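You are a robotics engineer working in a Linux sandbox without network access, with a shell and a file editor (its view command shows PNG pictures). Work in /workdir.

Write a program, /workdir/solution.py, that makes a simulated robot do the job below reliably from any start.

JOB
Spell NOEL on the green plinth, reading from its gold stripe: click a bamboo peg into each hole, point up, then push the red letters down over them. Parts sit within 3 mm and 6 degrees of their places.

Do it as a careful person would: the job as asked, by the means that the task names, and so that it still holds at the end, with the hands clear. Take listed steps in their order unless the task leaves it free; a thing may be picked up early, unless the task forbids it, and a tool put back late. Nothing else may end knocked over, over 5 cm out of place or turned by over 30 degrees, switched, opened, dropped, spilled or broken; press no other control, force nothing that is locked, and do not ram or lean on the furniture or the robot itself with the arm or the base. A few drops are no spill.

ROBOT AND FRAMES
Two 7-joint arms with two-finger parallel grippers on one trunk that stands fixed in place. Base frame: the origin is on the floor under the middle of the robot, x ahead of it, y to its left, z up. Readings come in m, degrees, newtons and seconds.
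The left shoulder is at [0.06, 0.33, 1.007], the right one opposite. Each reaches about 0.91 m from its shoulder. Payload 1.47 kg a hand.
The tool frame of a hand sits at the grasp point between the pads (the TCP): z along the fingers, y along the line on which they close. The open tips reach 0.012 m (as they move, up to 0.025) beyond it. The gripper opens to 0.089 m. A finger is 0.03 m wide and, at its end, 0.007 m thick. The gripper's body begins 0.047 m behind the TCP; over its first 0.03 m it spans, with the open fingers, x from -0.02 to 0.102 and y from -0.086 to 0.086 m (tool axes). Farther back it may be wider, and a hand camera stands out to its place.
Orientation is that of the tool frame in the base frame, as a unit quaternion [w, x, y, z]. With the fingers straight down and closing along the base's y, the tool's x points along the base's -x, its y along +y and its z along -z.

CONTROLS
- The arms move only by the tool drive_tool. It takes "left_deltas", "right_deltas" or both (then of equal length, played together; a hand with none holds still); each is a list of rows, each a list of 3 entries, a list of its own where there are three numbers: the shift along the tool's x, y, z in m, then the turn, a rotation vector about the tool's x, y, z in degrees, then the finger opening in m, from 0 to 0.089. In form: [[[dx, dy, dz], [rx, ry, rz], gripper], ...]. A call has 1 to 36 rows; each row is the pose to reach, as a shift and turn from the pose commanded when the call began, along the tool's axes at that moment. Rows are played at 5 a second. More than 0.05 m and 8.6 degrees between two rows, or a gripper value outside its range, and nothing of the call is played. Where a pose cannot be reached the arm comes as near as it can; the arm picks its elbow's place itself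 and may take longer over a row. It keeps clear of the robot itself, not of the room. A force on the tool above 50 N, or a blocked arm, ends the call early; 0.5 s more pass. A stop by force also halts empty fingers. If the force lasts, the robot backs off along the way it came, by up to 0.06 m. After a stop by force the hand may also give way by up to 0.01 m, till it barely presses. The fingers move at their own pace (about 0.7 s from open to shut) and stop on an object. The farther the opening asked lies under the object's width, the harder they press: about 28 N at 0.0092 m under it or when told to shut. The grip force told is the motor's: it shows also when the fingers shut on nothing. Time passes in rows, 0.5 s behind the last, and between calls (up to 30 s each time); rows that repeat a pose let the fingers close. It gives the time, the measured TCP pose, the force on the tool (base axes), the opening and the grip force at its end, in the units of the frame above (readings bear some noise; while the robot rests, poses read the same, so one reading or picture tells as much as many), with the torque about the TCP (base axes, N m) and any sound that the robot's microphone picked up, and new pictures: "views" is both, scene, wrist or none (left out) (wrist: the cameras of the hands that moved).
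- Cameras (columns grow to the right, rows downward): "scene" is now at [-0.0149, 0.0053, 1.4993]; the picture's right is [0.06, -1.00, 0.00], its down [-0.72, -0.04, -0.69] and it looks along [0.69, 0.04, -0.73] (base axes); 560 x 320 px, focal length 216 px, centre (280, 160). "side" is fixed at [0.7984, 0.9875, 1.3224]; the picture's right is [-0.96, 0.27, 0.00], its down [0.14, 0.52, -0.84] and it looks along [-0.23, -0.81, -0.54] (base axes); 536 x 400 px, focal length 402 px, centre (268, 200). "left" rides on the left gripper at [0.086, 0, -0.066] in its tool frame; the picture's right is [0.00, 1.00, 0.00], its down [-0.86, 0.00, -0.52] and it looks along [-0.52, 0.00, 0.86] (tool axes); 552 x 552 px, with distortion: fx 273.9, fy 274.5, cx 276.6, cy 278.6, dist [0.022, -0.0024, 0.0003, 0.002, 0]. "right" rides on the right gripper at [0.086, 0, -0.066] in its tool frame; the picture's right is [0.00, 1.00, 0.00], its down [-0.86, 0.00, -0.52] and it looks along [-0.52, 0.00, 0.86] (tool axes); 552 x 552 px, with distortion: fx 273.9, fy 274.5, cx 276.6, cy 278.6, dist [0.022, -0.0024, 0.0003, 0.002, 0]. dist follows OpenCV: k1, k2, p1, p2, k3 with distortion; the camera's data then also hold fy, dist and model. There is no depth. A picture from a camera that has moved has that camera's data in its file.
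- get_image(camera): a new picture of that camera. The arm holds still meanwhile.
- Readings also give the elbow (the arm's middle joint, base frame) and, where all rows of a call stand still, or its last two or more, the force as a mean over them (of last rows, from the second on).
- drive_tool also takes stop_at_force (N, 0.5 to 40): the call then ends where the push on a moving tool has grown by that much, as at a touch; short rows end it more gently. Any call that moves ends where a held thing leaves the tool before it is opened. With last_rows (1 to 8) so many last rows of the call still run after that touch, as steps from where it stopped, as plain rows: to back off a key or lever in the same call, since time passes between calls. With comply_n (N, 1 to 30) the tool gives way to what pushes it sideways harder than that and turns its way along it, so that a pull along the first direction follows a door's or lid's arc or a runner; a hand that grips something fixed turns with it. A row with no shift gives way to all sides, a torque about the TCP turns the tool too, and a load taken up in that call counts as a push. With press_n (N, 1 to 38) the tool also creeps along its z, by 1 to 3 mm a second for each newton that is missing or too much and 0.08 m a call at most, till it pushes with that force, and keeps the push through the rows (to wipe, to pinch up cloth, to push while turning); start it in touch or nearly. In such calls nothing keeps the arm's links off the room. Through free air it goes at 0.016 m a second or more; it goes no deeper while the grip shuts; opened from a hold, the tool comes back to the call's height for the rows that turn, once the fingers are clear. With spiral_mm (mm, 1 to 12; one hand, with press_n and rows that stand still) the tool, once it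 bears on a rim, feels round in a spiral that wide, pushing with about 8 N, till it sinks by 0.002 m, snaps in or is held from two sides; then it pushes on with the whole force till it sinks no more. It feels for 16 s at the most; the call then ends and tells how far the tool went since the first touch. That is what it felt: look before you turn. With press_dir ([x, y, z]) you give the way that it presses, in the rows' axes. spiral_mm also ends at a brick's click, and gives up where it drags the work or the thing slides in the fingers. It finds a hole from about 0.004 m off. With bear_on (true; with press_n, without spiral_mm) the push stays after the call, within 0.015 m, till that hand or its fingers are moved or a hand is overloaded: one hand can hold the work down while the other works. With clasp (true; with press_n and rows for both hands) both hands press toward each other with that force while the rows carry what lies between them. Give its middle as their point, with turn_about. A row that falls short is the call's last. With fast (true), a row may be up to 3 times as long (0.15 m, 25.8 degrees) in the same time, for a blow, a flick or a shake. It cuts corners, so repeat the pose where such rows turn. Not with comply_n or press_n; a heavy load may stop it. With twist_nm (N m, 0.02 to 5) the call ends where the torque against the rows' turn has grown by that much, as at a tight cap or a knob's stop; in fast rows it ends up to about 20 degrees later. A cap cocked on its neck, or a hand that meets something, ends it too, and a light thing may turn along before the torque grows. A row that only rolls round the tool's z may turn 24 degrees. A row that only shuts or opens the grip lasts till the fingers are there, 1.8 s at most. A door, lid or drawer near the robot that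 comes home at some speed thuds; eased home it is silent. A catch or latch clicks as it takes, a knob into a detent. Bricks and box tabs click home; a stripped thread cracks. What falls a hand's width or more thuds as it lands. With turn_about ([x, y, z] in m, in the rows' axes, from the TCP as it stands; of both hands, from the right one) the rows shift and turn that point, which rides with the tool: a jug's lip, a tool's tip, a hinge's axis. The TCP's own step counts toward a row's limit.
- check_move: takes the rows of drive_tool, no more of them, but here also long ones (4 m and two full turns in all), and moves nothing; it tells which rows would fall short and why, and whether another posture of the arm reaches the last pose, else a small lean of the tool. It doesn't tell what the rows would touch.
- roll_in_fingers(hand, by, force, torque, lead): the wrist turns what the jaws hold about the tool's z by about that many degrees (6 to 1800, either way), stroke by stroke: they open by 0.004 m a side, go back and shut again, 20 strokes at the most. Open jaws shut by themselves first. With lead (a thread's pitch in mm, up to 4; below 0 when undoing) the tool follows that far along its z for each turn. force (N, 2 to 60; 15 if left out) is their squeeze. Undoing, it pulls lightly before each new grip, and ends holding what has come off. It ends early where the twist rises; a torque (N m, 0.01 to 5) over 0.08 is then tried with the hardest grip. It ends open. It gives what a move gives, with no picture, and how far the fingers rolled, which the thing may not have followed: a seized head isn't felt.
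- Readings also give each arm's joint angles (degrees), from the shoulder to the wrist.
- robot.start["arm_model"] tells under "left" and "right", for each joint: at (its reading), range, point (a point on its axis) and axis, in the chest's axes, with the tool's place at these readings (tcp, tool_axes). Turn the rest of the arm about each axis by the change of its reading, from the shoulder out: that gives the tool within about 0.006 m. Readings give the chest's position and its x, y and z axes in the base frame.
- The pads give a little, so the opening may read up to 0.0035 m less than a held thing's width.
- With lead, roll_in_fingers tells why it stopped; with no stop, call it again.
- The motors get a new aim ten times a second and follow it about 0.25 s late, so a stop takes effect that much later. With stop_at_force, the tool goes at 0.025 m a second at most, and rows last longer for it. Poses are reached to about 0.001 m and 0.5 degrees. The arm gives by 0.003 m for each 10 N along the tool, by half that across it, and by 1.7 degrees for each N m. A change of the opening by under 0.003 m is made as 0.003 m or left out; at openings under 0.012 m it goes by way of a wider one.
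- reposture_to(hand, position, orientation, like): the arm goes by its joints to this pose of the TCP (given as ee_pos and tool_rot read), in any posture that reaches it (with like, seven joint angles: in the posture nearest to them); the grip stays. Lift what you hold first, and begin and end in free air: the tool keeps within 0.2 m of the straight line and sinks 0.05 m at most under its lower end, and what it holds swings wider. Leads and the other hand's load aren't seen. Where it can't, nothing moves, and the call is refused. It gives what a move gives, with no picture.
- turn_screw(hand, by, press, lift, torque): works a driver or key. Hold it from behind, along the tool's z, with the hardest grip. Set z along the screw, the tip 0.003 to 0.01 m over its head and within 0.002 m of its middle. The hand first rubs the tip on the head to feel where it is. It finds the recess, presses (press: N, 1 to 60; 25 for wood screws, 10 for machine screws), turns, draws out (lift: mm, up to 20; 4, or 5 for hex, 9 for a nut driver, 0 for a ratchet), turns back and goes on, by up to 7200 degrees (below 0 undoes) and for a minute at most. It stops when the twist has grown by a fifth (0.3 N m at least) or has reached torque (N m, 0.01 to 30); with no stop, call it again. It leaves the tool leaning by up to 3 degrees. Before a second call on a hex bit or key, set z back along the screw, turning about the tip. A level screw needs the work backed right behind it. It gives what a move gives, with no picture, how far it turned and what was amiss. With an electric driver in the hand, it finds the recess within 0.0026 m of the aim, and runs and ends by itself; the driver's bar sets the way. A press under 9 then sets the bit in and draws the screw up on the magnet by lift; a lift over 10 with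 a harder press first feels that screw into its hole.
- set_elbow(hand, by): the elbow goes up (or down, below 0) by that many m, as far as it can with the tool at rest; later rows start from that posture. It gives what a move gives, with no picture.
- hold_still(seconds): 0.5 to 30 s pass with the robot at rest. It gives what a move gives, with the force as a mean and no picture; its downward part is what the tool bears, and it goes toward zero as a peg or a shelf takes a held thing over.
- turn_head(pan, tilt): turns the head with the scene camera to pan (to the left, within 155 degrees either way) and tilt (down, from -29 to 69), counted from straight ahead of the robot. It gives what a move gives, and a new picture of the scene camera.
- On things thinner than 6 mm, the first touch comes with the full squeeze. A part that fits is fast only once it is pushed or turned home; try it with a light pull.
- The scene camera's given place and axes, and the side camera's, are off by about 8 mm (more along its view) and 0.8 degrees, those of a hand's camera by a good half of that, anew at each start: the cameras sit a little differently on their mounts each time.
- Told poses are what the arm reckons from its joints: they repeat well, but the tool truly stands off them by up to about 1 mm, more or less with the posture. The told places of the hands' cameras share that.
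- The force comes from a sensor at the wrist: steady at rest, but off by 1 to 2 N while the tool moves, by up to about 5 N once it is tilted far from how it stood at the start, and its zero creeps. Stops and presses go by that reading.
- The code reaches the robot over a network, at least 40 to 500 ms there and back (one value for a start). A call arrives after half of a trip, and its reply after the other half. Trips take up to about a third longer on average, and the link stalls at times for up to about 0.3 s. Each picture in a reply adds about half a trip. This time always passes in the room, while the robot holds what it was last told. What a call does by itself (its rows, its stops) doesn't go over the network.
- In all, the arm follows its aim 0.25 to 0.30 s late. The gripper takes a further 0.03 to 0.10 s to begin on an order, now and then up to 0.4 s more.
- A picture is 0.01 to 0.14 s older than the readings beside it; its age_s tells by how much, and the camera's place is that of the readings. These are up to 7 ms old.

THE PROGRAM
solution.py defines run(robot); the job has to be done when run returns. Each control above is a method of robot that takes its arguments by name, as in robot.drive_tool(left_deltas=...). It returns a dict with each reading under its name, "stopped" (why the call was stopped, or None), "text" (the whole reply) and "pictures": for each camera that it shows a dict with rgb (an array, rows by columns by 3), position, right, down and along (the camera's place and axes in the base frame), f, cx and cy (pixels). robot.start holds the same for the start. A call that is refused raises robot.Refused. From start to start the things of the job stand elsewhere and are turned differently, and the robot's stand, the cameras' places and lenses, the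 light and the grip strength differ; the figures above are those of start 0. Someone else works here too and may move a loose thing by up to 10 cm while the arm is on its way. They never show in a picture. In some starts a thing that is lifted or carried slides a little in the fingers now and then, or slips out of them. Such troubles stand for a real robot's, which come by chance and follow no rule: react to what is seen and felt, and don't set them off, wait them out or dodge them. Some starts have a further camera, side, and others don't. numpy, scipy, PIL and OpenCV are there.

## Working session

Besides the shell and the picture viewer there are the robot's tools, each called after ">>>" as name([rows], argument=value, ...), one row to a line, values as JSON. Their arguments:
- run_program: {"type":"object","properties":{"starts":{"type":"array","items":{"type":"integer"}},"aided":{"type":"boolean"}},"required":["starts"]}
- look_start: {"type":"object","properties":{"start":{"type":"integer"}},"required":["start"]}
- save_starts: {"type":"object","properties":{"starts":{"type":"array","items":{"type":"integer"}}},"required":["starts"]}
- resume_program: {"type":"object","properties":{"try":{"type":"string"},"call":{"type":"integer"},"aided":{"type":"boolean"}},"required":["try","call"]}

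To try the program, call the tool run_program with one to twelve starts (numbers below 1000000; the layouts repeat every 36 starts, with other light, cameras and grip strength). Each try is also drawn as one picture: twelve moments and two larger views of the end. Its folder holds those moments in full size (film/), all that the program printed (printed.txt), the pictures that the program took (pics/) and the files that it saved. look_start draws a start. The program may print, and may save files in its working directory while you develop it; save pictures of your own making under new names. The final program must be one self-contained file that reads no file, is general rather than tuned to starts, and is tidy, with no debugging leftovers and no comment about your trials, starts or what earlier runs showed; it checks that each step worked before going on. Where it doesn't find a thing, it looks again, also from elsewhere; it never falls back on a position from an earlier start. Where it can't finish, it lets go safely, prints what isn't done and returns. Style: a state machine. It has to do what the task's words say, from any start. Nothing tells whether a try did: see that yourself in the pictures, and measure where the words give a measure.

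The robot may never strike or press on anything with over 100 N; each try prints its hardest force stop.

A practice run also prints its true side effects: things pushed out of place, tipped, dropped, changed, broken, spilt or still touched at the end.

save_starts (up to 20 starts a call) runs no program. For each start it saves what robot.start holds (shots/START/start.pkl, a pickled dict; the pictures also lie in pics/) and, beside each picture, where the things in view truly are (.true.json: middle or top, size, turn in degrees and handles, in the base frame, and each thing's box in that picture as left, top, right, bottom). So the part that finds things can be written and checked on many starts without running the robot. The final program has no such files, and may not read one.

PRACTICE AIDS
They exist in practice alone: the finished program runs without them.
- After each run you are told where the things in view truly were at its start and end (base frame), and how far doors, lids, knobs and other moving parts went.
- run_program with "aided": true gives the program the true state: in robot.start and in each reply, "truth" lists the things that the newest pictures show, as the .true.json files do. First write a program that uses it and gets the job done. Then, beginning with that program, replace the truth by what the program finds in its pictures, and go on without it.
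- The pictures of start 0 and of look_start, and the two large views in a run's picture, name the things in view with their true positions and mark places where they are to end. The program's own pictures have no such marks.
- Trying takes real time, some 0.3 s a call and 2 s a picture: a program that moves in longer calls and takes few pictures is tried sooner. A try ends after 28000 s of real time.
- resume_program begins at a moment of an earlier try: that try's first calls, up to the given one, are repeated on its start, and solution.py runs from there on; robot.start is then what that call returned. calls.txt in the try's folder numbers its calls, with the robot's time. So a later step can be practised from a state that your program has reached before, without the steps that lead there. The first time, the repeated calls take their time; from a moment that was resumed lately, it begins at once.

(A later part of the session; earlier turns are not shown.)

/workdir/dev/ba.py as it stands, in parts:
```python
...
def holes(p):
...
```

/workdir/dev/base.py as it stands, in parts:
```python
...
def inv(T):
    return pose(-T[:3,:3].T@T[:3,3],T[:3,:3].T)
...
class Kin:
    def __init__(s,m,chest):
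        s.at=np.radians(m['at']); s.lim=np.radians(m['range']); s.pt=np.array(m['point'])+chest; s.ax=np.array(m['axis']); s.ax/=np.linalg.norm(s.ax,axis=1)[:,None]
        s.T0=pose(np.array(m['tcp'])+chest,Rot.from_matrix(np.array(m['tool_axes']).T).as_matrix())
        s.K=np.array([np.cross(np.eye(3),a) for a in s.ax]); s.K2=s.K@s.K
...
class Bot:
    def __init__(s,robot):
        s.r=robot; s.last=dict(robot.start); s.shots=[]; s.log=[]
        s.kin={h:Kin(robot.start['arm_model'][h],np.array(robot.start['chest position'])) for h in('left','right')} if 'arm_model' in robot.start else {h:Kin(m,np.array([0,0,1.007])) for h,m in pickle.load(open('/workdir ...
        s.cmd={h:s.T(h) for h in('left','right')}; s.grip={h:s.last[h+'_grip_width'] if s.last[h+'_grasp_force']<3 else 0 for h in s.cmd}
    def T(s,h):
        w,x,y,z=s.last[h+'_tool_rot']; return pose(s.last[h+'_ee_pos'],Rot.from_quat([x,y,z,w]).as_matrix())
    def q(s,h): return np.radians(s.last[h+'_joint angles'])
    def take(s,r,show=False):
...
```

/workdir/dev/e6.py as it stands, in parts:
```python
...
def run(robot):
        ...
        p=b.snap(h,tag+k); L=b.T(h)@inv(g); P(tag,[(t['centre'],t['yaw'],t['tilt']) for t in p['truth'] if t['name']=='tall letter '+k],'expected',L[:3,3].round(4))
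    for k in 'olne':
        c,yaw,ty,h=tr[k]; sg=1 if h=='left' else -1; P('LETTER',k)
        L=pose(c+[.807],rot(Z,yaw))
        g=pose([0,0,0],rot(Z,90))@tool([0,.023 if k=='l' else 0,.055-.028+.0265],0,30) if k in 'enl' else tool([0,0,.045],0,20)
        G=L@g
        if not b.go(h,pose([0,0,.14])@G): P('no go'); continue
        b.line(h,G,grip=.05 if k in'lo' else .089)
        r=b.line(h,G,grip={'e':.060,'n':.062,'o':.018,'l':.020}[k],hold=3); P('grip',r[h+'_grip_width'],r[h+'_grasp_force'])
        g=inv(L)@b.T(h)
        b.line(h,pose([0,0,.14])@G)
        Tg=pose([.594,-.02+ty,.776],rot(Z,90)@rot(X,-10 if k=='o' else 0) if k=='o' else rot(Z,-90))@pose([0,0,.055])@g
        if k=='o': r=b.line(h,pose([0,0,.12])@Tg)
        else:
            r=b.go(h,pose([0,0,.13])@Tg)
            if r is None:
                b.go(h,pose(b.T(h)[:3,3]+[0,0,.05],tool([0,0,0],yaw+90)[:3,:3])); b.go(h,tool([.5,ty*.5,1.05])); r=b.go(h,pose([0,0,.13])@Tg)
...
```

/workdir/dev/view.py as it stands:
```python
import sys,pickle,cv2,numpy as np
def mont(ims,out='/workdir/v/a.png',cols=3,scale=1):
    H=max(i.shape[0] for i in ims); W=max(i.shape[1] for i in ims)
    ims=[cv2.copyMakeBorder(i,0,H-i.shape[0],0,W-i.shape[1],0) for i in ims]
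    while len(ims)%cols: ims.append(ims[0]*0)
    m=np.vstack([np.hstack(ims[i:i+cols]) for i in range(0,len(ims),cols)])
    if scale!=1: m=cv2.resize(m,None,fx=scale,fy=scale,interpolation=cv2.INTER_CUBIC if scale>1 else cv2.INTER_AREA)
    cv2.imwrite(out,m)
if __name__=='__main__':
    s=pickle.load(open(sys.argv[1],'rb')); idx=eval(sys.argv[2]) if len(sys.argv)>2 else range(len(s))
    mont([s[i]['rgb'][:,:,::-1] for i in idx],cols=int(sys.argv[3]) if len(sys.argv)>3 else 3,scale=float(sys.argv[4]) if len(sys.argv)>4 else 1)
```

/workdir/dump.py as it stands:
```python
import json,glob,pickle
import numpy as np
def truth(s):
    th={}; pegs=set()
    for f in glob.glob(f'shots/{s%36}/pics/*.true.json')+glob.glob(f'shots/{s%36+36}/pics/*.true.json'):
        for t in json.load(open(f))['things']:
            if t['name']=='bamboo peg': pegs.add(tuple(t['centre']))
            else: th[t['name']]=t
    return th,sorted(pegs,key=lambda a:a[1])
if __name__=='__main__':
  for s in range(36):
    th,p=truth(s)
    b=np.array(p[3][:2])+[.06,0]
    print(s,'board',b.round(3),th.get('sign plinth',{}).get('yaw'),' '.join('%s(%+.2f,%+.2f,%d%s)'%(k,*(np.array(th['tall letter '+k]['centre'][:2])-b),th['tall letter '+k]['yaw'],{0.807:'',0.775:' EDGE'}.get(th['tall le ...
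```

View /workdir/v/a.png

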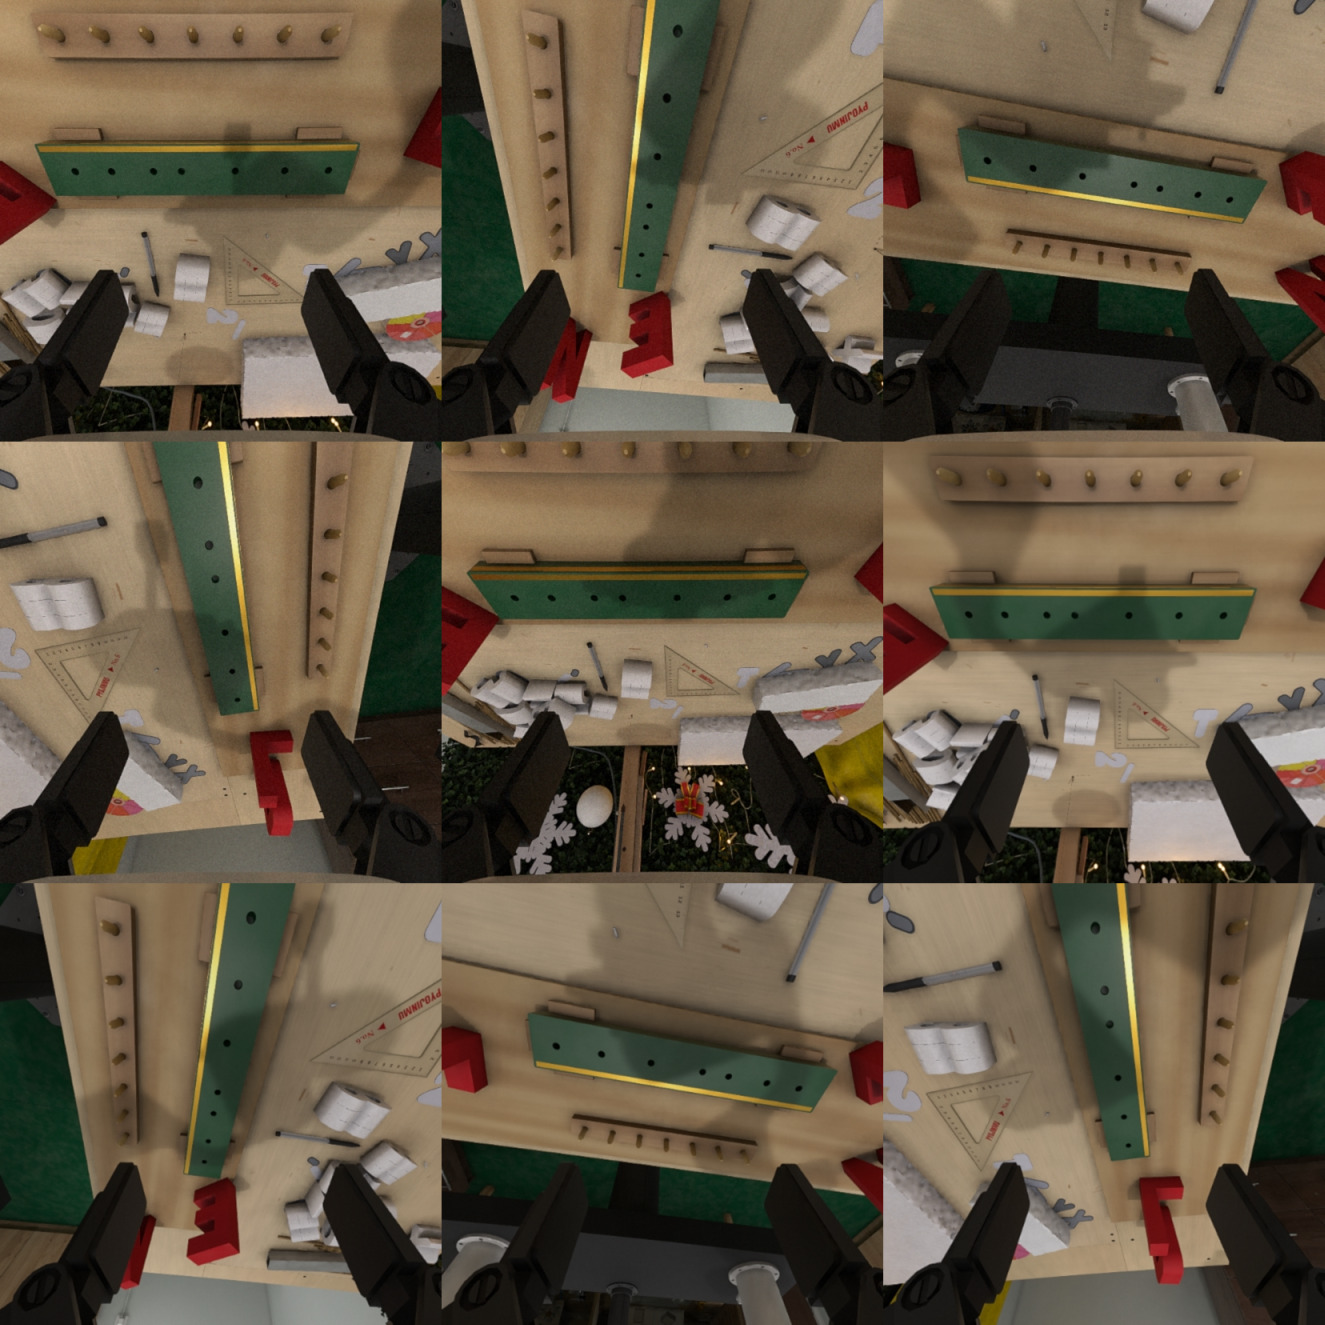

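```bash
mkdir -p /workdir/src && cd /workdir && cat > src/a_geometry.py <<'E'
"""Spell NOEL on the green plinth: click the pegs into its holes, then push the letters over them.

Lengths are in metres, angles in degrees, and poses are 4 x 4 matrices in the base frame.
The frames of the plinth and of a letter have x to the reader's right, y away from the
reader and z up.  The job itself is the state machine `Job` at the end of the file.
"""
import functools
import itertools
import math
from dataclasses import dataclass

import cv2
import numpy as np
from scipy import ndimage
from scipy.optimize import least_squares
from scipy.spatial.transform import Rotation

MM = 0.001
X, Y, Z = np.eye(3)
DOWN = np.diag([-1.0, 1.0, -1.0])      # fingers down, hand camera on the robot's side


class Trouble(Exception):
    """A step did not work out; the job looks again and goes on."""


# ---------------------------------------------------------------------------- geometry

def rot(axis, degrees):
    return Rotation.from_rotvec(np.asarray(axis, float) * math.radians(degrees)).as_matrix()


def pose(position=(0, 0, 0), rotation=np.eye(3)):
    """One pose, or a stack of them if the arguments are stacks."""
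    position, rotation = np.asarray(position, float), np.asarray(rotation, float)
    result = np.zeros(np.broadcast_shapes(position.shape[:-1], rotation.shape[:-2]) + (4, 4))
    result[..., :3, :3], result[..., :3, 3], result[..., 3, 3] = rotation, position, 1
    return result


def inverse(frame):
    return np.linalg.inv(frame)


def apply(frame, points):
    """Points given in a frame (or in each of a stack of frames), as seen from outside it."""
    points = np.asarray(points)
    moved = np.atleast_2d(points) @ np.swapaxes(frame[..., :3, :3], -1, -2) + frame[..., None, :3, 3]
    return moved[..., 0, :] if points.ndim == 1 else moved


def raised(frame, height):
    return pose(Z * height) @ frame


def nudge(six):
    """The pose of a shift and a rotation vector in radians."""
    return pose(six[:3], Rotation.from_rotvec(six[3:]).as_matrix())


def turn_of(frame):
    return Rotation.from_matrix(frame[..., :3, :3]).as_rotvec(degrees=True)


def apart(first, second):
    """Distance and angle between two poses."""
    step = inverse(first) @ second
    return np.linalg.norm(step[..., :3, 3], axis=-1), np.linalg.norm(turn_of(step), axis=-1)


def unit(vector):
    return vector / (np.linalg.norm(vector, axis=-1, keepdims=True) + 1e-12)


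def heading_of(vector):
    return np.degrees(np.arctan2(vector[..., 1], vector[..., 0]))


def slant_of(vector):
    """Angle between a unit vector and straight up."""
    return np.degrees(np.arccos(np.clip(vector[..., 2], -1, 1)))


def wrapped(degrees):
    return (degrees + 180) % 360 - 180


def pointing(heading, tilt):
    """Tool orientation with the fingers tilted from straight down toward a heading."""
    return rot(Z, heading) @ rot(Y, -tilt) @ DOWN


def swing_and_twist(frame):
    """A tool orientation as a twist about the vertical, followed by a swing away from it."""
    fingers = frame[:3, 2]
    swing = unit(np.cross(-Z, fingers)) * math.radians(slant_of(-fingers))
    rest = Rotation.from_rotvec(-swing).as_matrix() @ frame[:3, :3] @ DOWN
    return swing, heading_of(rest[:, 0])


def glide(start, end, long_way=False, step=0.03):
    """Tool poses along a straight line, without the start, close enough to be played as rows."""
    (swing0, twist0), (swing1, twist1) = swing_and_twist(start), swing_and_twist(end)
    twist = wrapped(twist1 - twist0)
    if long_way:
        twist -= math.copysign(360, twist)
    shift = end[:3, 3] - start[:3, 3]
    angle = math.hypot(twist, math.degrees(np.linalg.norm(swing1 - swing0)))
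    count = max(1, math.ceil(np.linalg.norm(shift) / step), math.ceil(angle / 6))
    part = np.arange(1, count + 1)[:, None] / count
    turns = (Rotation.from_rotvec(swing0 + part * (swing1 - swing0))
             * Rotation.from_rotvec(Z * np.radians(twist0 + part * twist)))
    return pose(start[:3, 3] + part * shift, turns.as_matrix() @ DOWN)


def block(xs, ys, zs):
    """The corners of a box with limits in millimetres, as a 2 x 2 x 2 x 3 array."""
    return np.array(list(itertools.product(xs, ys, zs)), float).reshape(2, 2, 2, 3) * MM


def skin(corners, spacing):
    """Points all over the faces of a block."""
    lengths = [np.linalg.norm(np.diff(corners, axis=k), axis=-1).max() for k in range(3)]
    parts = [np.linspace(0, 1, math.ceil(length / spacing) + 1) for length in lengths]
    points = np.einsum('ai,bj,ck,ijkd->abcd', *[np.c_[1 - p, p] for p in parts], corners)
    outer = np.ones(points.shape[:3], bool)
    outer[1:-1, 1:-1, 1:-1] = False
    return points[outer]


# ---------------------------------------------------------------------------- the hand

WIDE_OPEN = 0.089
CAMERA_PLACE = np.array([0.086, 0.0, -0.066])
CAMERA_AIM = 17                        # from the fingers' direction to the free part of the picture
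HAND_BODY = [block((-22, 32), (-55, 55), (-110, -48)), block((-38, 38), (-55, 55), (-165, -110)),
             block((-57, -22), (-19, 19), (-122, -82)), block((72, 114), (-16, 16), (-102, -60)),
             block((32, 80), (-14, 14), (-128, -88)), block((-42, 42), (-42, 42), (-290, -165))]


def finger_reach(opening):
    """How far the finger tips lie beyond the TCP."""
    return np.interp(opening / MM, [0, 8, 20, 40, 70, 89], [24.2, 24.9, 25.1, 24.1, 18.6, 11.8]) * MM


def finger_blocks(opening):
    inner, tip = opening / MM / 2, finger_reach(opening) / MM
    bend_y = np.interp(opening / MM, [8, 30, 70, 89], [57, 67, 82, 88])
    bend_z = np.interp(opening / MM, [8, 30, 70, 89], [-44, -50, -65, -75])
    link = block((-7, 7), (inner, bend_y), (bend_z - 14, bend_z + 6))
    link[:, 0, 1, 1:] = np.array([inner + 18, tip - 44]) * MM
    link[:, 0, 0, 1] = 0.02
    finger = [block((-15, 15), (inner, inner + 7), (tip - 42, tip)),
              block((-8, 8), (inner + 7, inner + 14), (tip - 44, tip - 11)),
              block((-13, 13), (inner, inner + 18), (tip - 56, tip - 43)), link]
    return finger + [part * [1, -1, 1] for part in finger]


@functools.lru_cache(None)
def hand_points(opening):
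    return np.vstack([skin(part, 0.007) for part in finger_blocks(opening)]
                     + [skin(part, 0.014) for part in HAND_BODY])


E
cat > src/b_arm.py <<'E'
# ---------------------------------------------------------------------------- the arms

class Kinematics:
    """The arm model, for many postures (rows of seven angles in radians) at once."""

    ARM_LENGTH, WRIST_OFFSET, HAND_LENGTH = 0.649, 0.076, 0.247

    def __init__(self, model, chest):
        self.at = np.radians(model['at'])
        self.limits = np.radians(np.array(model['range']) + [7, -7]).T
        self.points = np.array(model['point']) + chest
        self.axes = unit(np.array(model['axis']))
        self.tool = pose(np.array(model['tcp']) + chest,
                         Rotation.from_matrix(np.array(model['tool_axes']).T).as_matrix())
        self.cross = np.array([np.cross(np.eye(3), axis) for axis in self.axes])
        self.shoulder = self.points[0]

    def forward(self, postures):
        """The tool's pose, and a point on each joint's axis with that axis."""
        angles = (postures - self.at)[..., None, None]
        turns = np.eye(3) + np.sin(angles) * self.cross + (1 - np.cos(angles)) * (self.cross @ self.cross)
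        rotation, shift, points, axes = np.tile(np.eye(3), (len(postures), 1, 1)), 0, [], []
        for joint in range(7):
            points.append(rotation @ self.points[joint] + shift)
            axes.append(rotation @ self.axes[joint])
            rotation = rotation @ turns[:, joint]
            shift = points[-1] - rotation @ self.points[joint]
        return pose(shift, rotation) @ self.tool, np.stack(points, 1), np.stack(axes, 1)

    def solve(self, goal, postures, rounds):
        """Postures moved toward the goal, and how far each of them stays off it."""
        for round_ in range(rounds + 1):
            tool, points, axes = self.forward(postures)
            error = np.hstack([goal[:3, 3] - tool[:, :3, 3],
                               0.3 * np.radians(turn_of(goal @ inverse(tool)))])
            miss = np.linalg.norm(error, axis=1)
            if round_ == rounds or miss.max() < 0.3 * MM:
                return postures, miss
            slope = np.concatenate([np.cross(axes, tool[:, None, :3, 3] - points), 0.3 * axes], 2)
            normal = np.swapaxes(slope, 1, 2) @ slope + 2e-4 * np.eye(6)
            step = (slope @ np.linalg.solve(normal, error[..., None]))[..., 0]
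            step *= np.minimum(1, 0.4 / (np.abs(step).max(1, keepdims=True) + 1e-9))
            postures = np.clip(postures + step, *self.limits)

    def strain(self, postures):
        """How far postures are from an easy one with the elbow up."""
        elbow_drop = 0.3 + self.shoulder[2] - self.forward(postures)[1][:, 3, 2]
        return (4 * elbow_drop + 0.15 * (postures[:, [0, 2, 4]] ** 2).sum(1)
                + 2 * np.maximum(0, 0.3 - postures[:, 5]) + 2 * np.maximum(0, np.abs(postures[:, 6]) - 2.7))

    def postures_for(self, goal):
        """Postures with the elbow up that reach the goal, the easiest first."""
        facing = math.radians(heading_of(goal[:3, 3] - self.shoulder)) * self.axes[0, 2]
        seeds = [[facing + 0.6 * lean, 0.5, -lean, 1.4, wrist, 1.1, roll]
                 for lean in (-0.7, 0, 0.7) for wrist in (-1, 0, 1) for roll in (-2.3, 0, 2.3)]
        postures, miss = self.solve(goal, np.array(seeds), 25)
        postures = postures[miss < MM]
        if len(postures):
            postures = postures[self.forward(postures)[1][:, 3, 2] > self.shoulder[2] + 0.02]
        return postures[np.argsort(self.strain(postures))] if len(postures) else postures

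    def follow(self, postures, path):
        """Which of the postures can follow the path without a jump, and where they end."""
        kept = np.arange(len(postures))
        for goal in path:
            if not len(kept):
                break
            moved, miss = self.solve(goal, postures, 5)
            good = (miss < 2 * MM) & (np.abs(moved - postures).max(1) < 0.6)
            kept, postures = kept[good], moved[good]
        return kept, postures

    def spare_reach(self, tools):
        """By how much the arm could be shorter and still reach these poses."""
        fingers = tools[..., :3, 2]
        wrist = tools[..., :3, 3] - self.HAND_LENGTH * fingers - self.shoulder
        along = (wrist * fingers).sum(-1)
        across = np.linalg.norm(wrist - along[..., None] * fingers, axis=-1)
        return self.ARM_LENGTH - np.hypot(along, across - self.WRIST_OFFSET)

    def within_reach(self, tool, spare=0.02):
        """The pose, drawn level toward the shoulder as far as is needed to reach it."""
        inward = unit((self.shoulder - tool[:3, 3]) * [1, 1, 0])
        tools = pose(np.arange(0, 0.3, 0.005)[:, None] * inward) @ tool
        return tools[np.argmax(self.spare_reach(tools) >= spare)]


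class Arm:
    """One arm: its readings, its commanded pose and the calls that move it."""

    def __init__(self, robot, readings, side):
        self.robot, self.readings, self.side = robot, readings, side
        self.outward = 1 if side == 'left' else -1
        self.model = Kinematics(readings['arm_model'][side], np.array(readings['chest position']))
        self.commanded, self.opening = self.tool, WIDE_OPEN
        self.mount_error = np.eye(4)

    def read(self, name):
        return self.readings[f'{self.side}_{name}']

    @property
    def tool(self):
        w, x, y, z = self.read('tool_rot')
        return pose(self.read('ee_pos'), Rotation.from_quat([x, y, z, w]).as_matrix())

    @property
    def posture(self):
        return np.radians([self.read('joint angles')])

    @property
    def width(self):
        return self.read('grip_width')

    @property
    def links(self):
        """Shoulder, elbow, wrist, the back of the hand and the TCP."""
        joints = self.model.forward(self.posture)[1][0]
        return np.vstack([joints[[0, 3, 4]], apply(self.tool, [[0, 0, -0.24], [0, 0, 0]])])

    def rows(self, path):
        steps = inverse(self.commanded) @ path
        return [[shift.tolist(), turn.tolist(), float(self.opening)]
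                for shift, turn in zip(steps[:, :3, 3], turn_of(steps))]

    def drive(self, path, touching=False, **options):
        """Play a path of tool poses; the reply of the last call tells whether it was stopped."""
        for first in range(0, len(path), 36):
            part = np.asarray(path[first:first + 36])
            reply = self.robot.drive_tool(**{f'{self.side}_deltas': self.rows(part)}, **options)
            self.readings.update(reply)
            self.commanded = part[-1]
            if reply['stopped'] or 'press_n' in options:
                self.commanded = self.tool
                return reply
        distance, angle = apart(self.commanded, self.tool)
        if not touching and (distance > 2 * MM or angle > 1.5):
            self.readings.update(self.robot.hold_still(seconds=0.5))
            distance, angle = apart(self.commanded, self.tool)
            if distance > 2 * MM or angle > 1.5:
                self.commanded = self.tool
        return reply

    def move(self, path, **options):
        """Play a path through free air, and make sure that the tool has come to its end."""
        reply = self.drive([*path, path[-1]], **options)
        if not reply['stopped'] and not self.is_at(path[-1], 1.5 * MM):
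            reply = self.drive(glide(self.commanded, path[-1]))
        if reply['stopped'] or not self.is_at(path[-1], 6 * MM):
            raise Trouble(f"the {self.side} hand did not get there ({reply['stopped'] or 'out of reach'})")

    def move_to(self, goal, step=0.03, **options):
        self.move(glide(self.commanded, goal, step=step), **options)

    def is_at(self, goal, tolerance):
        distance, angle = apart(goal, self.tool)
        return distance < tolerance and angle < tolerance / MM

    def set_opening(self, opening, rows=2):
        self.opening = opening
        return self.drive([self.commanded] * rows, touching=True)

    def reposture(self, goal, posture):
        """Go by the joints; False if the robot finds no way."""
        x, y, z, w = Rotation.from_matrix(goal[:3, :3]).as_quat()
        try:
            reply = self.robot.reposture_to(hand=self.side, position=goal[:3, 3].tolist(),
                                            orientation=[w, x, y, z], like=np.degrees(posture).tolist())
        except self.robot.Refused:
            return False
        self.readings.update(reply)
        self.commanded = goal if self.is_at(goal, 2 * MM) and not reply['stopped'] else self.tool
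        return self.is_at(goal, 0.01)


E
cat > src/c_view.py <<'E'
# ---------------------------------------------------------------------------- pictures

class View:
    """An undistorted picture with its camera, and what the robot hides of it."""

    def __init__(self, picture, arms, carrier=None):
        self.carrier = carrier
        self.told = pose(picture['position'], Rotation.from_matrix(
            np.array([picture['right'], picture['down'], picture['along']]).T).as_matrix())
        self.focal = np.array([picture['f'], picture.get('fy', picture['f'])])
        self.centre = np.array([picture['cx'], picture['cy']]) - 0.5
        rgb = np.ascontiguousarray(picture['rgb'])
        if 'dist' in picture:
            matrix = np.vstack([np.c_[np.diag(self.focal), self.centre], Z])
            maps = cv2.initUndistortRectifyMap(matrix, np.array(picture['dist']), None, matrix,
                                               rgb.shape[1::-1], cv2.CV_32FC1)
            rgb = cv2.remap(rgb, *maps, cv2.INTER_CUBIC, borderMode=cv2.BORDER_REPLICATE)
        self.rgb = cv2.GaussianBlur(rgb.astype(np.float32), (0, 0), 0.7)
        self.shape = rgb.shape[:2]
        self.hidden = self.robot_mask(arms)

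    @property
    def camera(self):
        return self.told @ self.carrier.mount_error if self.carrier else self.told

    def project(self, points, camera=None):
        """Pixels of points; those behind the camera land far outside the picture."""
        camera = self.camera if camera is None else camera
        seen = (points - camera[:3, 3]) @ camera[:3, :3]
        pixels = seen[..., :2] / np.maximum(seen[..., 2:], 1e-3) * self.focal + self.centre
        return np.where(seen[..., 2:] > 1e-3, np.clip(pixels, -5000, 5000), -5000)

    def scale_at(self, points):
        """Pixels per metre at these points."""
        camera = self.camera
        return self.focal[0] / np.maximum((points - camera[:3, 3]) @ camera[:3, 2], 0.02)

    def on_level(self, pixels, height):
        """Where the rays of pixels meet a level plane."""
        camera = self.camera
        rays = np.c_[(pixels - self.centre) / self.focal, np.ones(len(pixels))] @ camera[:3, :3].T
        return camera[:3, 3] + rays * ((height - camera[2, 3]) / np.minimum(rays[:, 2:], -1e-3))

    def sample(self, image, points, outside=0.0):
        """Values of an image of this view's size at the pixels of points."""
        return sample(image, self.project(points), outside)

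    def sees(self, points):
        return self.sample(self.hidden.astype(np.float32), points, outside=1) < 0.5

    def cover(self, blocks):
        """Mask of what convex solids, each given by its corners, cover of the picture."""
        mask, camera = np.zeros(self.shape, np.uint8), self.camera
        for corners in blocks:
            points = skin(corners, 0.04)
            points = points[(points - camera[:3, 3]) @ camera[:3, 2] > 0.015]
            if len(points) > 2:
                cv2.fillConvexPoly(mask, cv2.convexHull(np.rint(self.project(points)).astype(np.int32)), 1)
        return mask

    def robot_mask(self, arms):
        mask = np.zeros(self.shape, np.uint8)
        for arm in arms:
            tool, own = arm.tool, arm is self.carrier
            parts = finger_blocks(arm.width) + ([] if own else HAND_BODY)
            covered = self.cover([apply(tool, part.reshape(8, 3)).reshape(part.shape) for part in parts])
            mask |= cv2.dilate(covered, disc(9 if own else 3))
            if own:
                mask[-25:] = 1
                continue
            for start, end in itertools.pairwise(arm.links[:4]):
                for point in np.linspace(start, end, 12):
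                    if self.scale_at(point) < self.focal[0] / 0.08:
                        cv2.circle(mask, np.rint(self.project(point)).astype(int).tolist(),
                                   int(0.075 * self.scale_at(point)), 1, -1)
        return mask > 0

    @functools.cached_property
    def green(self):
        red, green, blue = np.moveaxis(self.rgb, 2, 0)
        return (green > 1.25 * red + 2) & (green > 1.05 * blue)


def disc(radius):
    return cv2.getStructuringElement(cv2.MORPH_ELLIPSE, (2 * radius + 1,) * 2)


def sample(image, pixels, outside=0.0):
    """Interpolated values of a float32 image at an array of pixels of any shape."""
    flat = pixels.reshape(-1, 2).astype(np.float32)
    padded = np.pad(flat, ((0, -len(flat) % 256 if len(flat) else 256), (0, 0))).reshape(-1, 256, 2)
    values = cv2.remap(image, padded, None, cv2.INTER_LINEAR, borderValue=(outside,) * 3)
    return values.reshape(-1, *image.shape[2:])[:len(flat)].reshape(pixels.shape[:-1] + image.shape[2:])


def level_grid(xs, ys, height):
    return np.stack(np.broadcast_arrays(xs[:, None], ys[None], height), -1)


E
cat > src/d_plinth.py <<'E'
# ---------------------------------------------------------------------------- the plinth

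PLINTH_SIZE = np.array([0.35, 0.06, 0.024])
USUAL_TOP = 0.776                      # where the search for the plinth's top begins
HOLES = np.array([[x * MM, 0, 0] for x in (-148, -98, -41, 21, 53, 101, 142)])


def spot_plinth(views):
    """A rough pose of the plinth: a green bar of its size on a ground that isn't green."""
    cell = 0.005
    grid = level_grid(np.arange(0.3, 1.1, cell), np.arange(-0.7, 0.7, cell), USUAL_TOP)
    votes = seen = np.zeros(grid.shape[:2], np.float32)
    for view in views:
        green, sees = view.sample(view.green.astype(np.float32), grid), view.sees(grid)
        votes, seen = np.maximum(votes, green), np.maximum(seen, sees | (green > 0.5))
    offsets = level_grid(*[np.arange(-45, 46) * cell] * 2, 0.0)
    best, found = 0.3, None
    for yaw in range(-180, 0, 6):
        along, across = np.abs(offsets @ rot(Z, yaw))[..., :2].transpose(2, 0, 1)
        bar = (along < 0.175) & (across < 0.026)
        ground = (along < 0.21) & (across < 0.075) & ~((along < 0.185) & (across < 0.04))
        score = (cv2.filter2D(votes + 0.2 * (1 - seen), -1, bar / bar.sum())
                 - 2.5 * cv2.filter2D(votes + 0.1 * (1 - seen), -1, ground / ground.sum()))
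        if score.max() > best:
            best, found = score.max(), pose(grid.reshape(-1, 3)[score.argmax()], rot(Z, yaw))
    return found


def dark_spots(view):
    """Middles of the round dark spots on green, in pixels."""
    green = view.rgb[..., 1]
    ground = cv2.morphologyEx(green, cv2.MORPH_CLOSE, np.ones((31, 31), np.uint8))
    count, labels, boxes, middles = cv2.connectedComponentsWithStats((green < 0.6 * ground).astype(np.uint8))
    spots = []
    for label in range(1, count):
        left, top, width, height, area = boxes[label]
        if area < 8 or max(width, height) > 30 or area < 0.5 * width * height or min(left, top) < 5:
            continue
        window = np.s_[top - 5:top + height + 5, left - 5:left + width + 5]
        spot = (labels[window] == label).astype(np.uint8)
        ring = cv2.dilate(spot, disc(4)) > cv2.dilate(spot, disc(2))
        if view.green[window][ring].mean() > 0.85 and not view.hidden[window][spot > 0].any():
            spots.append(middles[label])
    return np.array(spots).reshape(-1, 2)


def match_holes(view, near):
    """Lay the row of holes over the dark spots of a view: hole numbers, pixels, a plinth pose."""
    pixels = dark_spots(view)
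    spots = view.on_level(pixels, near[2, 3])
    close = np.linalg.norm(spots - near[:3, 3], axis=1) < 0.3
    pixels, spots = pixels[close], spots[close]
    best, match = 3.0, None
    for a, b in itertools.permutations(spots, 2):
        for i, j in itertools.combinations(range(len(HOLES)), 2):
            stretch = np.linalg.norm(b - a) / (HOLES[j, 0] - HOLES[i, 0])
            if j - i < 2 or abs(stretch - 1) > 0.15:
                continue
            middle = a - unit(b - a) * stretch * HOLES[i, 0]
            gaps = np.linalg.norm(middle + HOLES[:, None, :1] * stretch * unit(b - a) - spots, axis=2)
            hit = gaps.min(1) < 4 * MM
            score = (1 - gaps.min(1)[hit] / 0.01).sum() - 4 * abs(stretch - 1) \
                - 5 * np.linalg.norm(middle - near[:3, 3])
            if score > best:
                camera = view.camera[:3, 3]
                best, match = score, (np.flatnonzero(hit), pixels[gaps.argmin(1)[hit]],
                                      pose(camera + (middle - camera) / stretch, rot(Z, heading_of(b - a))))
    return match


def calibrate(sightings, plinth, arms):
    """Fit the plinth's pose and the mounts of the hand cameras to sightings of the holes."""
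    spread = np.tile([0.004] * 3 + [0.007] * 3, len(arms))

    def unpack(values):
        mounts = {arm: nudge(values[4 + 6 * k:10 + 6 * k]) for k, arm in enumerate(arms)}
        return plinth @ nudge([*values[:3], 0, 0, values[3]]), mounts

    def misses(values):
        frame, mounts = unpack(values)
        errors = [(view.project(apply(frame, HOLES[numbers]), view.told @ mounts[view.carrier]) - pixels)
                  .ravel() / 0.5 for view, numbers, pixels in sightings]
        return np.concatenate(errors + [values[4:] / spread])

    fit = least_squares(misses, np.zeros(4 + len(spread)), x_scale=0.005)
    fit = least_squares(misses, fit.x, x_scale=0.005, loss='soft_l1', f_scale=2)
    frame, mounts = unpack(fit.x)
    for arm in arms:
        arm.mount_error = mounts[arm]
    return frame, np.median(np.abs(fit.fun)) * 0.5


E
cat > dev/lib.py <<'E'
import glob,sys,os,pickle,time
sys.path.insert(0,'/workdir'); sys.path.insert(0,'/workdir/dev')
for _f in sorted(glob.glob('/workdir/src/*.py')): exec(compile(open(_f).read(),_f,'exec'))
from view import mont
os.chdir('/workdir')
from dump import truth
def start(s): return pickle.load(open(f'/workdir/shots/{s}/start.pkl','rb'))
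def true_plinth(s):
    th,p=truth(s); return pose([p[3][0]+.12,p[3][1],.776],rot(Z,-90))
E
cat > dev/t1.py <<'E'
from lib import *
for s in range(40):
    st=start(s); arms=[Arm(None,st,h) for h in('left','right')]
    t=time.time()
    views=[View(st['pictures']['scene'],arms)]+[View(st['pictures'][a.side],arms,a) for a in arms]
    o=[]
    for vs in (views,views[:1],views[1:]):
        P=spot_plinth(vs); T=true_plinth(s)
        o.append(None if P is None else (((P-T)[:2,3]*1e3).round().tolist(),round(heading_of(P[:3,0]))))
    print(s,o,round(time.time()-t,2))
    if s==2: mont([np.where(v.hidden[...,None],v.rgb*.5+[0,0,100],v.rgb)[:,:,::-1].astype(np.uint8) for v in views],cols=3)
E
cd dev && python3 --version && python3 t1.py
```

```text
Python 3.13.15
0 [([0.0, 0.0], -90), ([-5.0, 50.0], -84), ([0.0, 0.0], -90)] 0.45
1 [([0.0, -5.0], -90), ([20.0, 0.0], -96), ([0.0, -5.0], -90)] 0.44
2 [([0.0, 0.0], -90), ([-295.0, 60.0], -90), ([10.0, 5.0], -90)] 0.42
3 [([15.0, 0.0], -90), ([25.0, -10.0], -90), ([10.0, 0.0], -90)] 0.4
4 [([10.0, -5.0], -90), ([30.0, -10.0], -90), ([5.0, 0.0], -90)] 0.41
5 [([-5.0, -10.0], -90), ([-10.0, -5.0], -90), ([-5.0, -10.0], -90)] 0.41
6 [([5.0, 5.0], -90), ([-10.0, 10.0], -90), ([10.0, 5.0], -90)] 0.42
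7 [([5.0, 0.0], -90), ([5.0, 5.0], -90), ([10.0, 0.0], -90)] 0.43
8 [([5.0, 5.0], -90), ([-5.0, 0.0], -90), ([10.0, 5.0], -90)] 0.42
9 [([-10.0, 0.0], -90), ([-30.0, 5.0], -90), ([5.0, 0.0], -90)] 0.43
10 [([0.0, 15.0], -90), ([5.0, 0.0], -90), ([0.0, 15.0], -90)] 0.4
11 [([-5.0, 0.0], -90), ([-5.0, 5.0], -90), ([-5.0, 0.0], -90)] 0.4
12 [([5.0, -10.0], -90), ([10.0, -110.0], -96), ([0.0, -5.0], -90)] 0.41
13 [([5.0, 5.0], -90), ([-5.0, 0.0], -90), ([5.0, 5.0], -90)] 0.41
14 [([0.0, 0.0], -90), ([0.0, 10.0], -90), ([0.0, -5.0], -90)] 0.41
15 [([0.0, 5.0], -90), ([5.0, 0.0], -90), ([0.0, 5.0], -90)] 0.41
16 [([5.0, 0.0], -90), ([5.0, -5.0], -90), ([5.0, 5.0], -90)] 0.4
17 [([20.0, 5.0], -90), ([35.0, 5.0], -90), ([5.0, 0.0], -90)] 0.4
18 [([5.0, 0.0], -90), ([10.0, -10.0], -90), ([5.0, 0.0], -90)] 0.4
19 [([-5.0, 0.0], -96), ([-30.0, -10.0], -90), ([10.0, 5.0], -90)] 0.41
20 [([5.0, 5.0], -90), ([-5.0, 5.0], -90), ([10.0, 0.0], -90)] 0.4
21 [([-10.0, 55.0], -90), ([-15.0, 70.0], -90), ([0.0, 55.0], -90)] 0.4
22 [([0.0, 5.0], -90), ([-25.0, 10.0], -90), ([20.0, 5.0], -90)] 0.4
23 [([15.0, 5.0], -90), ([5.0, -25.0], -90), ([15.0, 5.0], -90)] 0.4
24 [([10.0, 0.0], -90), ([20.0, -5.0], -90), ([10.0, 0.0], -90)] 0.4
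25 [([5.0, 5.0], -90), ([20.0, 20.0], -90), ([5.0, -5.0], -90)] 0.42
26 [([5.0, 5.0], -90), ([10.0, 5.0], -90), ([0.0, 5.0], -90)] 0.4
27 [([10.0, -5.0], -90), ([15.0, 10.0], -90), ([5.0, -5.0], -90)] 0.4
28 [([-5.0, 0.0], -90), ([-5.0, 10.0], -90), ([-5.0, 0.0], -90)] 0.39
29 [([5.0, 0.0], -90), ([15.0, 5.0], -90), ([5.0, 0.0], -90)] 0.4
30 [([10.0, -5.0], -90), ([15.0, -10.0], -90), ([10.0, 0.0], -90)] 0.39
31 [([5.0, 0.0], -90), ([5.0, 10.0], -90), ([5.0, 0.0], -90)] 0.39
32 [([0.0, 0.0], -90), ([-15.0, 5.0], -90), ([0.0, 0.0], -90)] 0.39
33 [([0.0, 0.0], -90), ([-15.0, -85.0], -96), ([0.0, -5.0], -90)] 0.39
34 [([0.0, -5.0], -90), ([-5.0, -15.0], -90), ([5.0, 0.0], -90)] 0.39
35 [([10.0, -5.0], -90), ([15.0, -5.0], -90), ([10.0, -5.0], -90)] 0.39
36 [([5.0, 5.0], -90), ([-15.0, 30.0], -84), ([5.0, 5.0], -90)] 0.39
37 [([10.0, 0.0], -90), ([25.0, 5.0], -90), ([0.0, 0.0], -90)] 0.4
38 [([10.0, 0.0], -90), ([15.0, -5.0], -90), ([10.0, 0.0], -90)] 0.4
39 [([0.0, -5.0], -90), ([0.0, 5.0], -90), ([5.0, -5.0], -90)] 0.4
```

View /workdir/v/a.png

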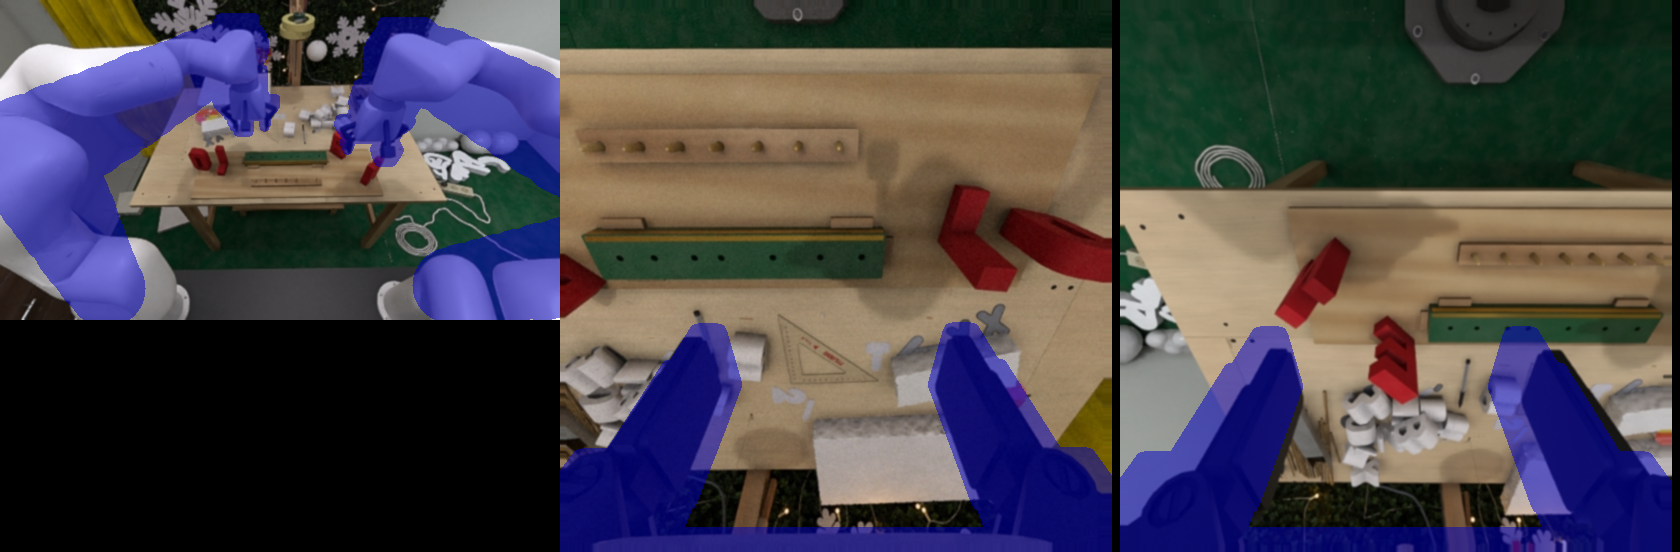

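```bash
cd /workdir && python3 - <<'E'
import re
s=open('src/c_view.py').read()
s=s.replace("""        self.hidden = self.robot_mask(arms)
""","""        self.arms = [(arm is carrier, arm.tool, arm.width, arm.links) for arm in arms]
""")
s=s.replace("""    def robot_mask(self, arms):
        mask = np.zeros(self.shape, np.uint8)
        for arm in arms:
            tool, own = arm.tool, arm is self.carrier
            parts = finger_blocks(arm.width) + ([] if own else HAND_BODY)
            covered = self.cover([apply(tool, part.reshape(8, 3)).reshape(part.shape) for part in parts])
            mask |= cv2.dilate(covered, disc(9 if own else 3))
            if own:
                mask[-25:] = 1
                continue
            for start, end in itertools.pairwise(arm.links[:4]):
""","""    def recalibrated(self):
        self.__dict__.pop('hidden', None)

    @functools.cached_property
    def hidden(self):
        mask = np.zeros(self.shape, np.uint8)
        for own, tool, width, links in self.arms:
            parts = finger_blocks(width) + ([] if own else HAND_BODY)
            mask |= cv2.dilate(self.cover([apply(tool, part) for part in parts]), disc(7 if own else 3))
            if own:
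                mask[-25:] = 1
                continue
            for start, end in itertools.pairwise(links[:4]):
""")
s=s.replace("""        return (green > 1.25 * red + 2) & (green > 1.05 * blue)
""","""        return (green > 1.25 * red + 2) & (green > 1.05 * blue)

    @functools.cached_property
    def wood(self):
        red, green, blue = np.moveaxis(self.rgb, 2, 0)
        return (red > 1.03 * green) & (red < 1.8 * green) & (green > 1.14 * blue) & (red > 25)
""")
open('src/c_view.py','w').write(s)
s=open('src/d_plinth.py').read()
s=s.replace('''a green bar of its size on a ground that isn't green.''','a green bar of its size on a wooden ground.')
s=s.replace("""    votes = seen = np.zeros(grid.shape[:2], np.float32)
    for view in views:
        green, sees = view.sample(view.green.astype(np.float32), grid), view.sees(grid)
        votes, seen = np.maximum(votes, green), np.maximum(seen, sees | (green > 0.5))
""","""    green, wood = (np.max([view.sample(getattr(view, colour).astype(np.float32), grid) for view in views], 0)
                   for colour in ('green', 'wood'))
    unseen = ~np.any([view.sees(grid) for view in views], 0)
""")
s=s.replace("""        score = (cv2.filter2D(votes + 0.2 * (1 - seen), -1, bar / bar.sum())
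                 - 2.5 * cv2.filter2D(votes + 0.1 * (1 - seen), -1, ground / ground.sum()))
""","""        score = (cv2.filter2D(np.maximum(green, 0.2 * unseen), -1, bar / bar.sum())
                 - cv2.filter2D(1.5 * green + 1 - np.maximum(wood, 0.7 * unseen), -1, ground / ground.sum()))
""")
s=s.replace("best, found = 0.3, None","best, found = 0.1, None")
s=s.replace("""        arm.mount_error = mounts[arm]
""","""        arm.mount_error = mounts[arm]
    for view, _, _ in sightings:
        view.recalibrated()
""")
open('src/d_plinth.py','w').write(s)
E
cat > src/g_room.py <<'E'
# ---------------------------------------------------------------------------- room to move

class Relief:
    """The height of whatever stands at each place of the table."""

    CELL, CORNER, SHAPE = 0.002, np.array([0.0, -0.9]), (600, 900)

    def __init__(self, heights):
        self.heights = np.array(np.broadcast_to(heights, self.SHAPE), np.float32)
        self.widened = {}

    def cells(self, points):
        index = np.clip(((points[..., :2] - self.CORNER) / self.CELL).astype(int), 0, np.array(self.SHAPE) - 1)
        return index[..., 0], index[..., 1]

    def plus(self, clouds):
        """This relief with things added, each given by points on its surface."""
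        result = Relief(self.heights)
        for points in clouds:
            np.maximum.at(result.heights, self.cells(points), points[:, 2])
        return result

    def under(self, points, berth):
        """The greatest height within a berth around each point."""
        if berth not in self.widened:
            self.widened[berth] = cv2.dilate(self.heights, disc(round(berth / self.CELL)))
        return self.widened[berth][self.cells(points)]

    def headroom(self, frames, points, berth):
        """For each of the frames, how high a body riding with it stays over everything."""
        placed = apply(frames, points)
        return (placed[..., 2] - self.under(placed, berth)).min(-1)


def routes(arm, start, goal, body, relief, margin=0.012):
    """Paths of the tool that keep a body riding with it clear of the relief, the lowest first."""
    if relief.headroom(goal, body, 0.002) < -MM:
        return
    top, ways = max(start[2, 3], goal[2, 3]), [False, True]
    for level in [0, *np.arange(top, top + 0.25, 0.02)]:
        above = [arm.model.within_reach(raised(end, level - end[2, 3]), 0.012) if level > end[2, 3] + MM else end
                 for end in (start, goal)]
        rise = [] if above[0] is start else list(glide(start, above[0]))
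        descent = [] if above[1] is goal else list(glide(above[1], goal))
        if descent and relief.headroom(glide(above[1], goal, step=0.008), body, 0.002).min() < -MM:
            continue
        for long_way in list(ways):
            fine = np.array([above[0], *glide(*above, long_way, step=0.015)])
            if relief.headroom(fine, body, margin).min() >= margin / 2:
                ways.remove(long_way)
                yield np.array(rise + list(glide(*above, long_way, step=0.04)) + descent)
        if not ways:
            return


def gap_between(links, other_links):
    """The least distance between the middle lines of two arms."""
    first, second = (np.concatenate([np.linspace(a, b, 8) for a, b in itertools.pairwise(chain)])
                     for chain in (links, other_links))
    return np.linalg.norm(first[:, None] - second, axis=2).min()


def travel(arm, goal, relief, posture=None):
    """Take an empty hand to a pose; a posture that is given is the one to arrive in."""
    body = hand_points(round(arm.width, 2))
    if posture is None:
        postures = arm.model.postures_for(goal)
        if not len(postures):
            raise Trouble(f'the {arm.side} hand cannot reach that pose')
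        posture = postures[0]
    for path in routes(arm, arm.commanded, goal, body, relief):
        _, ends = arm.model.follow(arm.posture, path)
        if len(ends) and np.abs(ends[0] - posture).max() < 1.2:
            try:
                return arm.move(path)
            except Trouble:
                break
    aloft = relief.heights.max() + 0.11
    if arm.commanded[2, 3] < aloft - 0.01:
        arm.move_to(arm.model.within_reach(raised(arm.commanded, aloft - arm.commanded[2, 3])))
    above = goal if goal[2, 3] > aloft else arm.model.within_reach(raised(goal, aloft - goal[2, 3]))
    if not arm.reposture(above, posture):
        for tool in (arm.commanded, above):
            neutral = pose(arm.model.shoulder + [0.42, 0, 0.08], pointing(swing_and_twist(tool)[1], 0))
            for easy in arm.model.postures_for(neutral)[:1]:
                arm.reposture(neutral, easy)
        if not arm.reposture(above, posture):
            raise Trouble(f'the {arm.side} arm finds no way')
    if above is not goal:
        arm.move_to(goal)


def viewpoints(arm, target, heading, pitch, distance, roll, relief):
    """Poses from which an arm's camera looks at a target about as wished, the best first."""
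    changes = np.array(list(itertools.product(
        (0, -15, 15, -30, 30, -50, 50), (0, 10, 20, 35), (1, 1.2, 1.45, 1.8),
        range(-180, 180, 45) if roll is None else (roll, roll - 35, roll + 35))), float)
    headings, pitches = heading + changes[:, 0], np.minimum(pitch + changes[:, 1], 90)
    sights = Rotation.from_euler('ZYZ', np.c_[headings, pitches - 90, changes[:, 3]], degrees=True).as_matrix()
    turns = sights @ pointing(0, -CAMERA_AIM)
    tools = pose(target + sights[:, :, 2] * distance * changes[:, 2:3] - turns @ CAMERA_PLACE, turns)
    cost = np.abs(changes[:, 0]) / 30 + changes[:, 1] / 18 + 2.5 * (changes[:, 2] - 1)
    cost += apart(arm.commanded, tools)[1] / 250 if roll is None else np.abs(changes[:, 3] - roll) / 70
    good = (arm.model.spare_reach(tools) > 0.02) & (slant_of(-turns[:, :, 2]) < 66) & (tools[:, 0, 3] > 0.28)
    for index in np.flatnonzero(good)[np.argsort(cost[good])]:
        if relief.headroom(tools[index], hand_points(WIDE_OPEN), 0.02) > 0.02:
            postures = arm.model.postures_for(tools[index])
            if len(postures) and arm.model.strain(postures[:1])[0] < 1.5:
                yield tools[index], postures[0]


E
cat > dev/s1.py <<'E'
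import pickle,time
def run(robot):
    rd=dict(robot.start); arms=[Arm(robot,rd,h) for h in('left','right')]; shots=[]
    tr={t['name']:t for t in rd['truth']}; pegs={}
    def snap(arm,tag):
        r=robot.get_image(camera=arm.side); rd.update(r); v=View(r['pictures'][arm.side],arms,arm)
        shots.append(dict(pic=r['pictures'][arm.side],cam=arm.side,tag=tag,rd={k:x for k,x in rd.items() if k not in('pictures','text')}))
        for t in r['truth']: tr[t['name']]=t
        return v
    def look(arm,target,h,p,d,roll,tag):
        t0=time.process_time()
        for T,q in itertools.islice(viewpoints(arm,target,h,p,d,roll,relief),2):
            t1=time.process_time()
            try: travel(arm,T,relief,q)
            except Trouble as e: print('trouble',e); continue
            print(tag,arm.side,'t',rd['time_s'],'cpu',round(t1-t0,2),round(time.process_time()-t1,2),np.degrees(q).round(),arm.read('joint angles'))
            return snap(arm,tag)
    P=spot_plinth([View(rd['pictures']['scene'],arms)]+[View(rd['pictures'][a.side],arms,a) for a in arms])
    relief=Relief(P[2,3]+.09); sight=[]
    def park(arm):
        c=P[:3,3]; e=np.array([.27,c[1]+arm.outward*.42,1.08]); d=c-e
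        look(arm,c,heading_of(d),35,np.linalg.norm(d),0,'park')
    park(arms[1])
    for arm in arms:
        c=P[:3,3]; h0=heading_of(c-arm.model.shoulder); o=arm.outward
        for dh,p,d,roll,off in((-45*o,45,.32,0,0),(0,70,.24,-70*o,0),(20*o,70,.24,-170*o,0),(50*o,45,.32,-170*o,0),(0,40,.32,None,.3),(0,40,.32,None,.31)):
            tg=c+[-.04,o*off,.02*(off>0)]
            hh=h0+dh if not off else (o*50 if off==.3 else -o*30)
            v=look(arm,tg,hh,p,d,roll,'cal' if not off else 'side')
            m=v and match_holes(v,P)
            print('   holes',m and (len(m[0]),m[2][:3,3].round(4),heading_of(m[2][:3,0]).round(1)))
            if m: sight.append((v,m[0],m[1])); P=m[2] if len(sight)==1 else P
        P,res=calibrate(sight,P,arms); print('cal',P[:3,3].round(4),heading_of(P[:3,0]).round(2),res.round(2),[(a.mount_error[:3,3]*1e3).round(1) for a in arms])
        for k in 'noel':
            t=tr.get('tall letter '+k)
            if t and t['tilt']>45 and (t['centre'][1]>P[1,3])==(o>0):
                for hh in (-90,0,90,180): look(arm,np.array(t['centre']),t['yaw']+hh,40,.22,None,'lying'+k)
        if o>0:
            look(arm,P[:3,3]+[-.12,.06,0],0,45,.2,0,'rack')
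            print(robot.check_move(left_deltas=[[[0,0,-.05],[0,0,0],.08],[[-.9,0,0],[0,0,0],.08]]))
        park(arm)
    pickle.dump(dict(shots=shots,truth=tr,mounts={a.side:a.mount_error for a in arms},plinth=P),open('shots.pkl','wb'))
    print('done',P[:3,3].round(4),res.round(2),tr['sign plinth']['centre'] if 'sign plinth' in tr else None)
E
cat src/*.py dev/s1.py > solution.py; cd dev; python3 t1.py | awk '{print $1,$2,$3,$4,$5,$6,$7}' | head -40 | column -c 200
```

```text
bash: column: command not found
```

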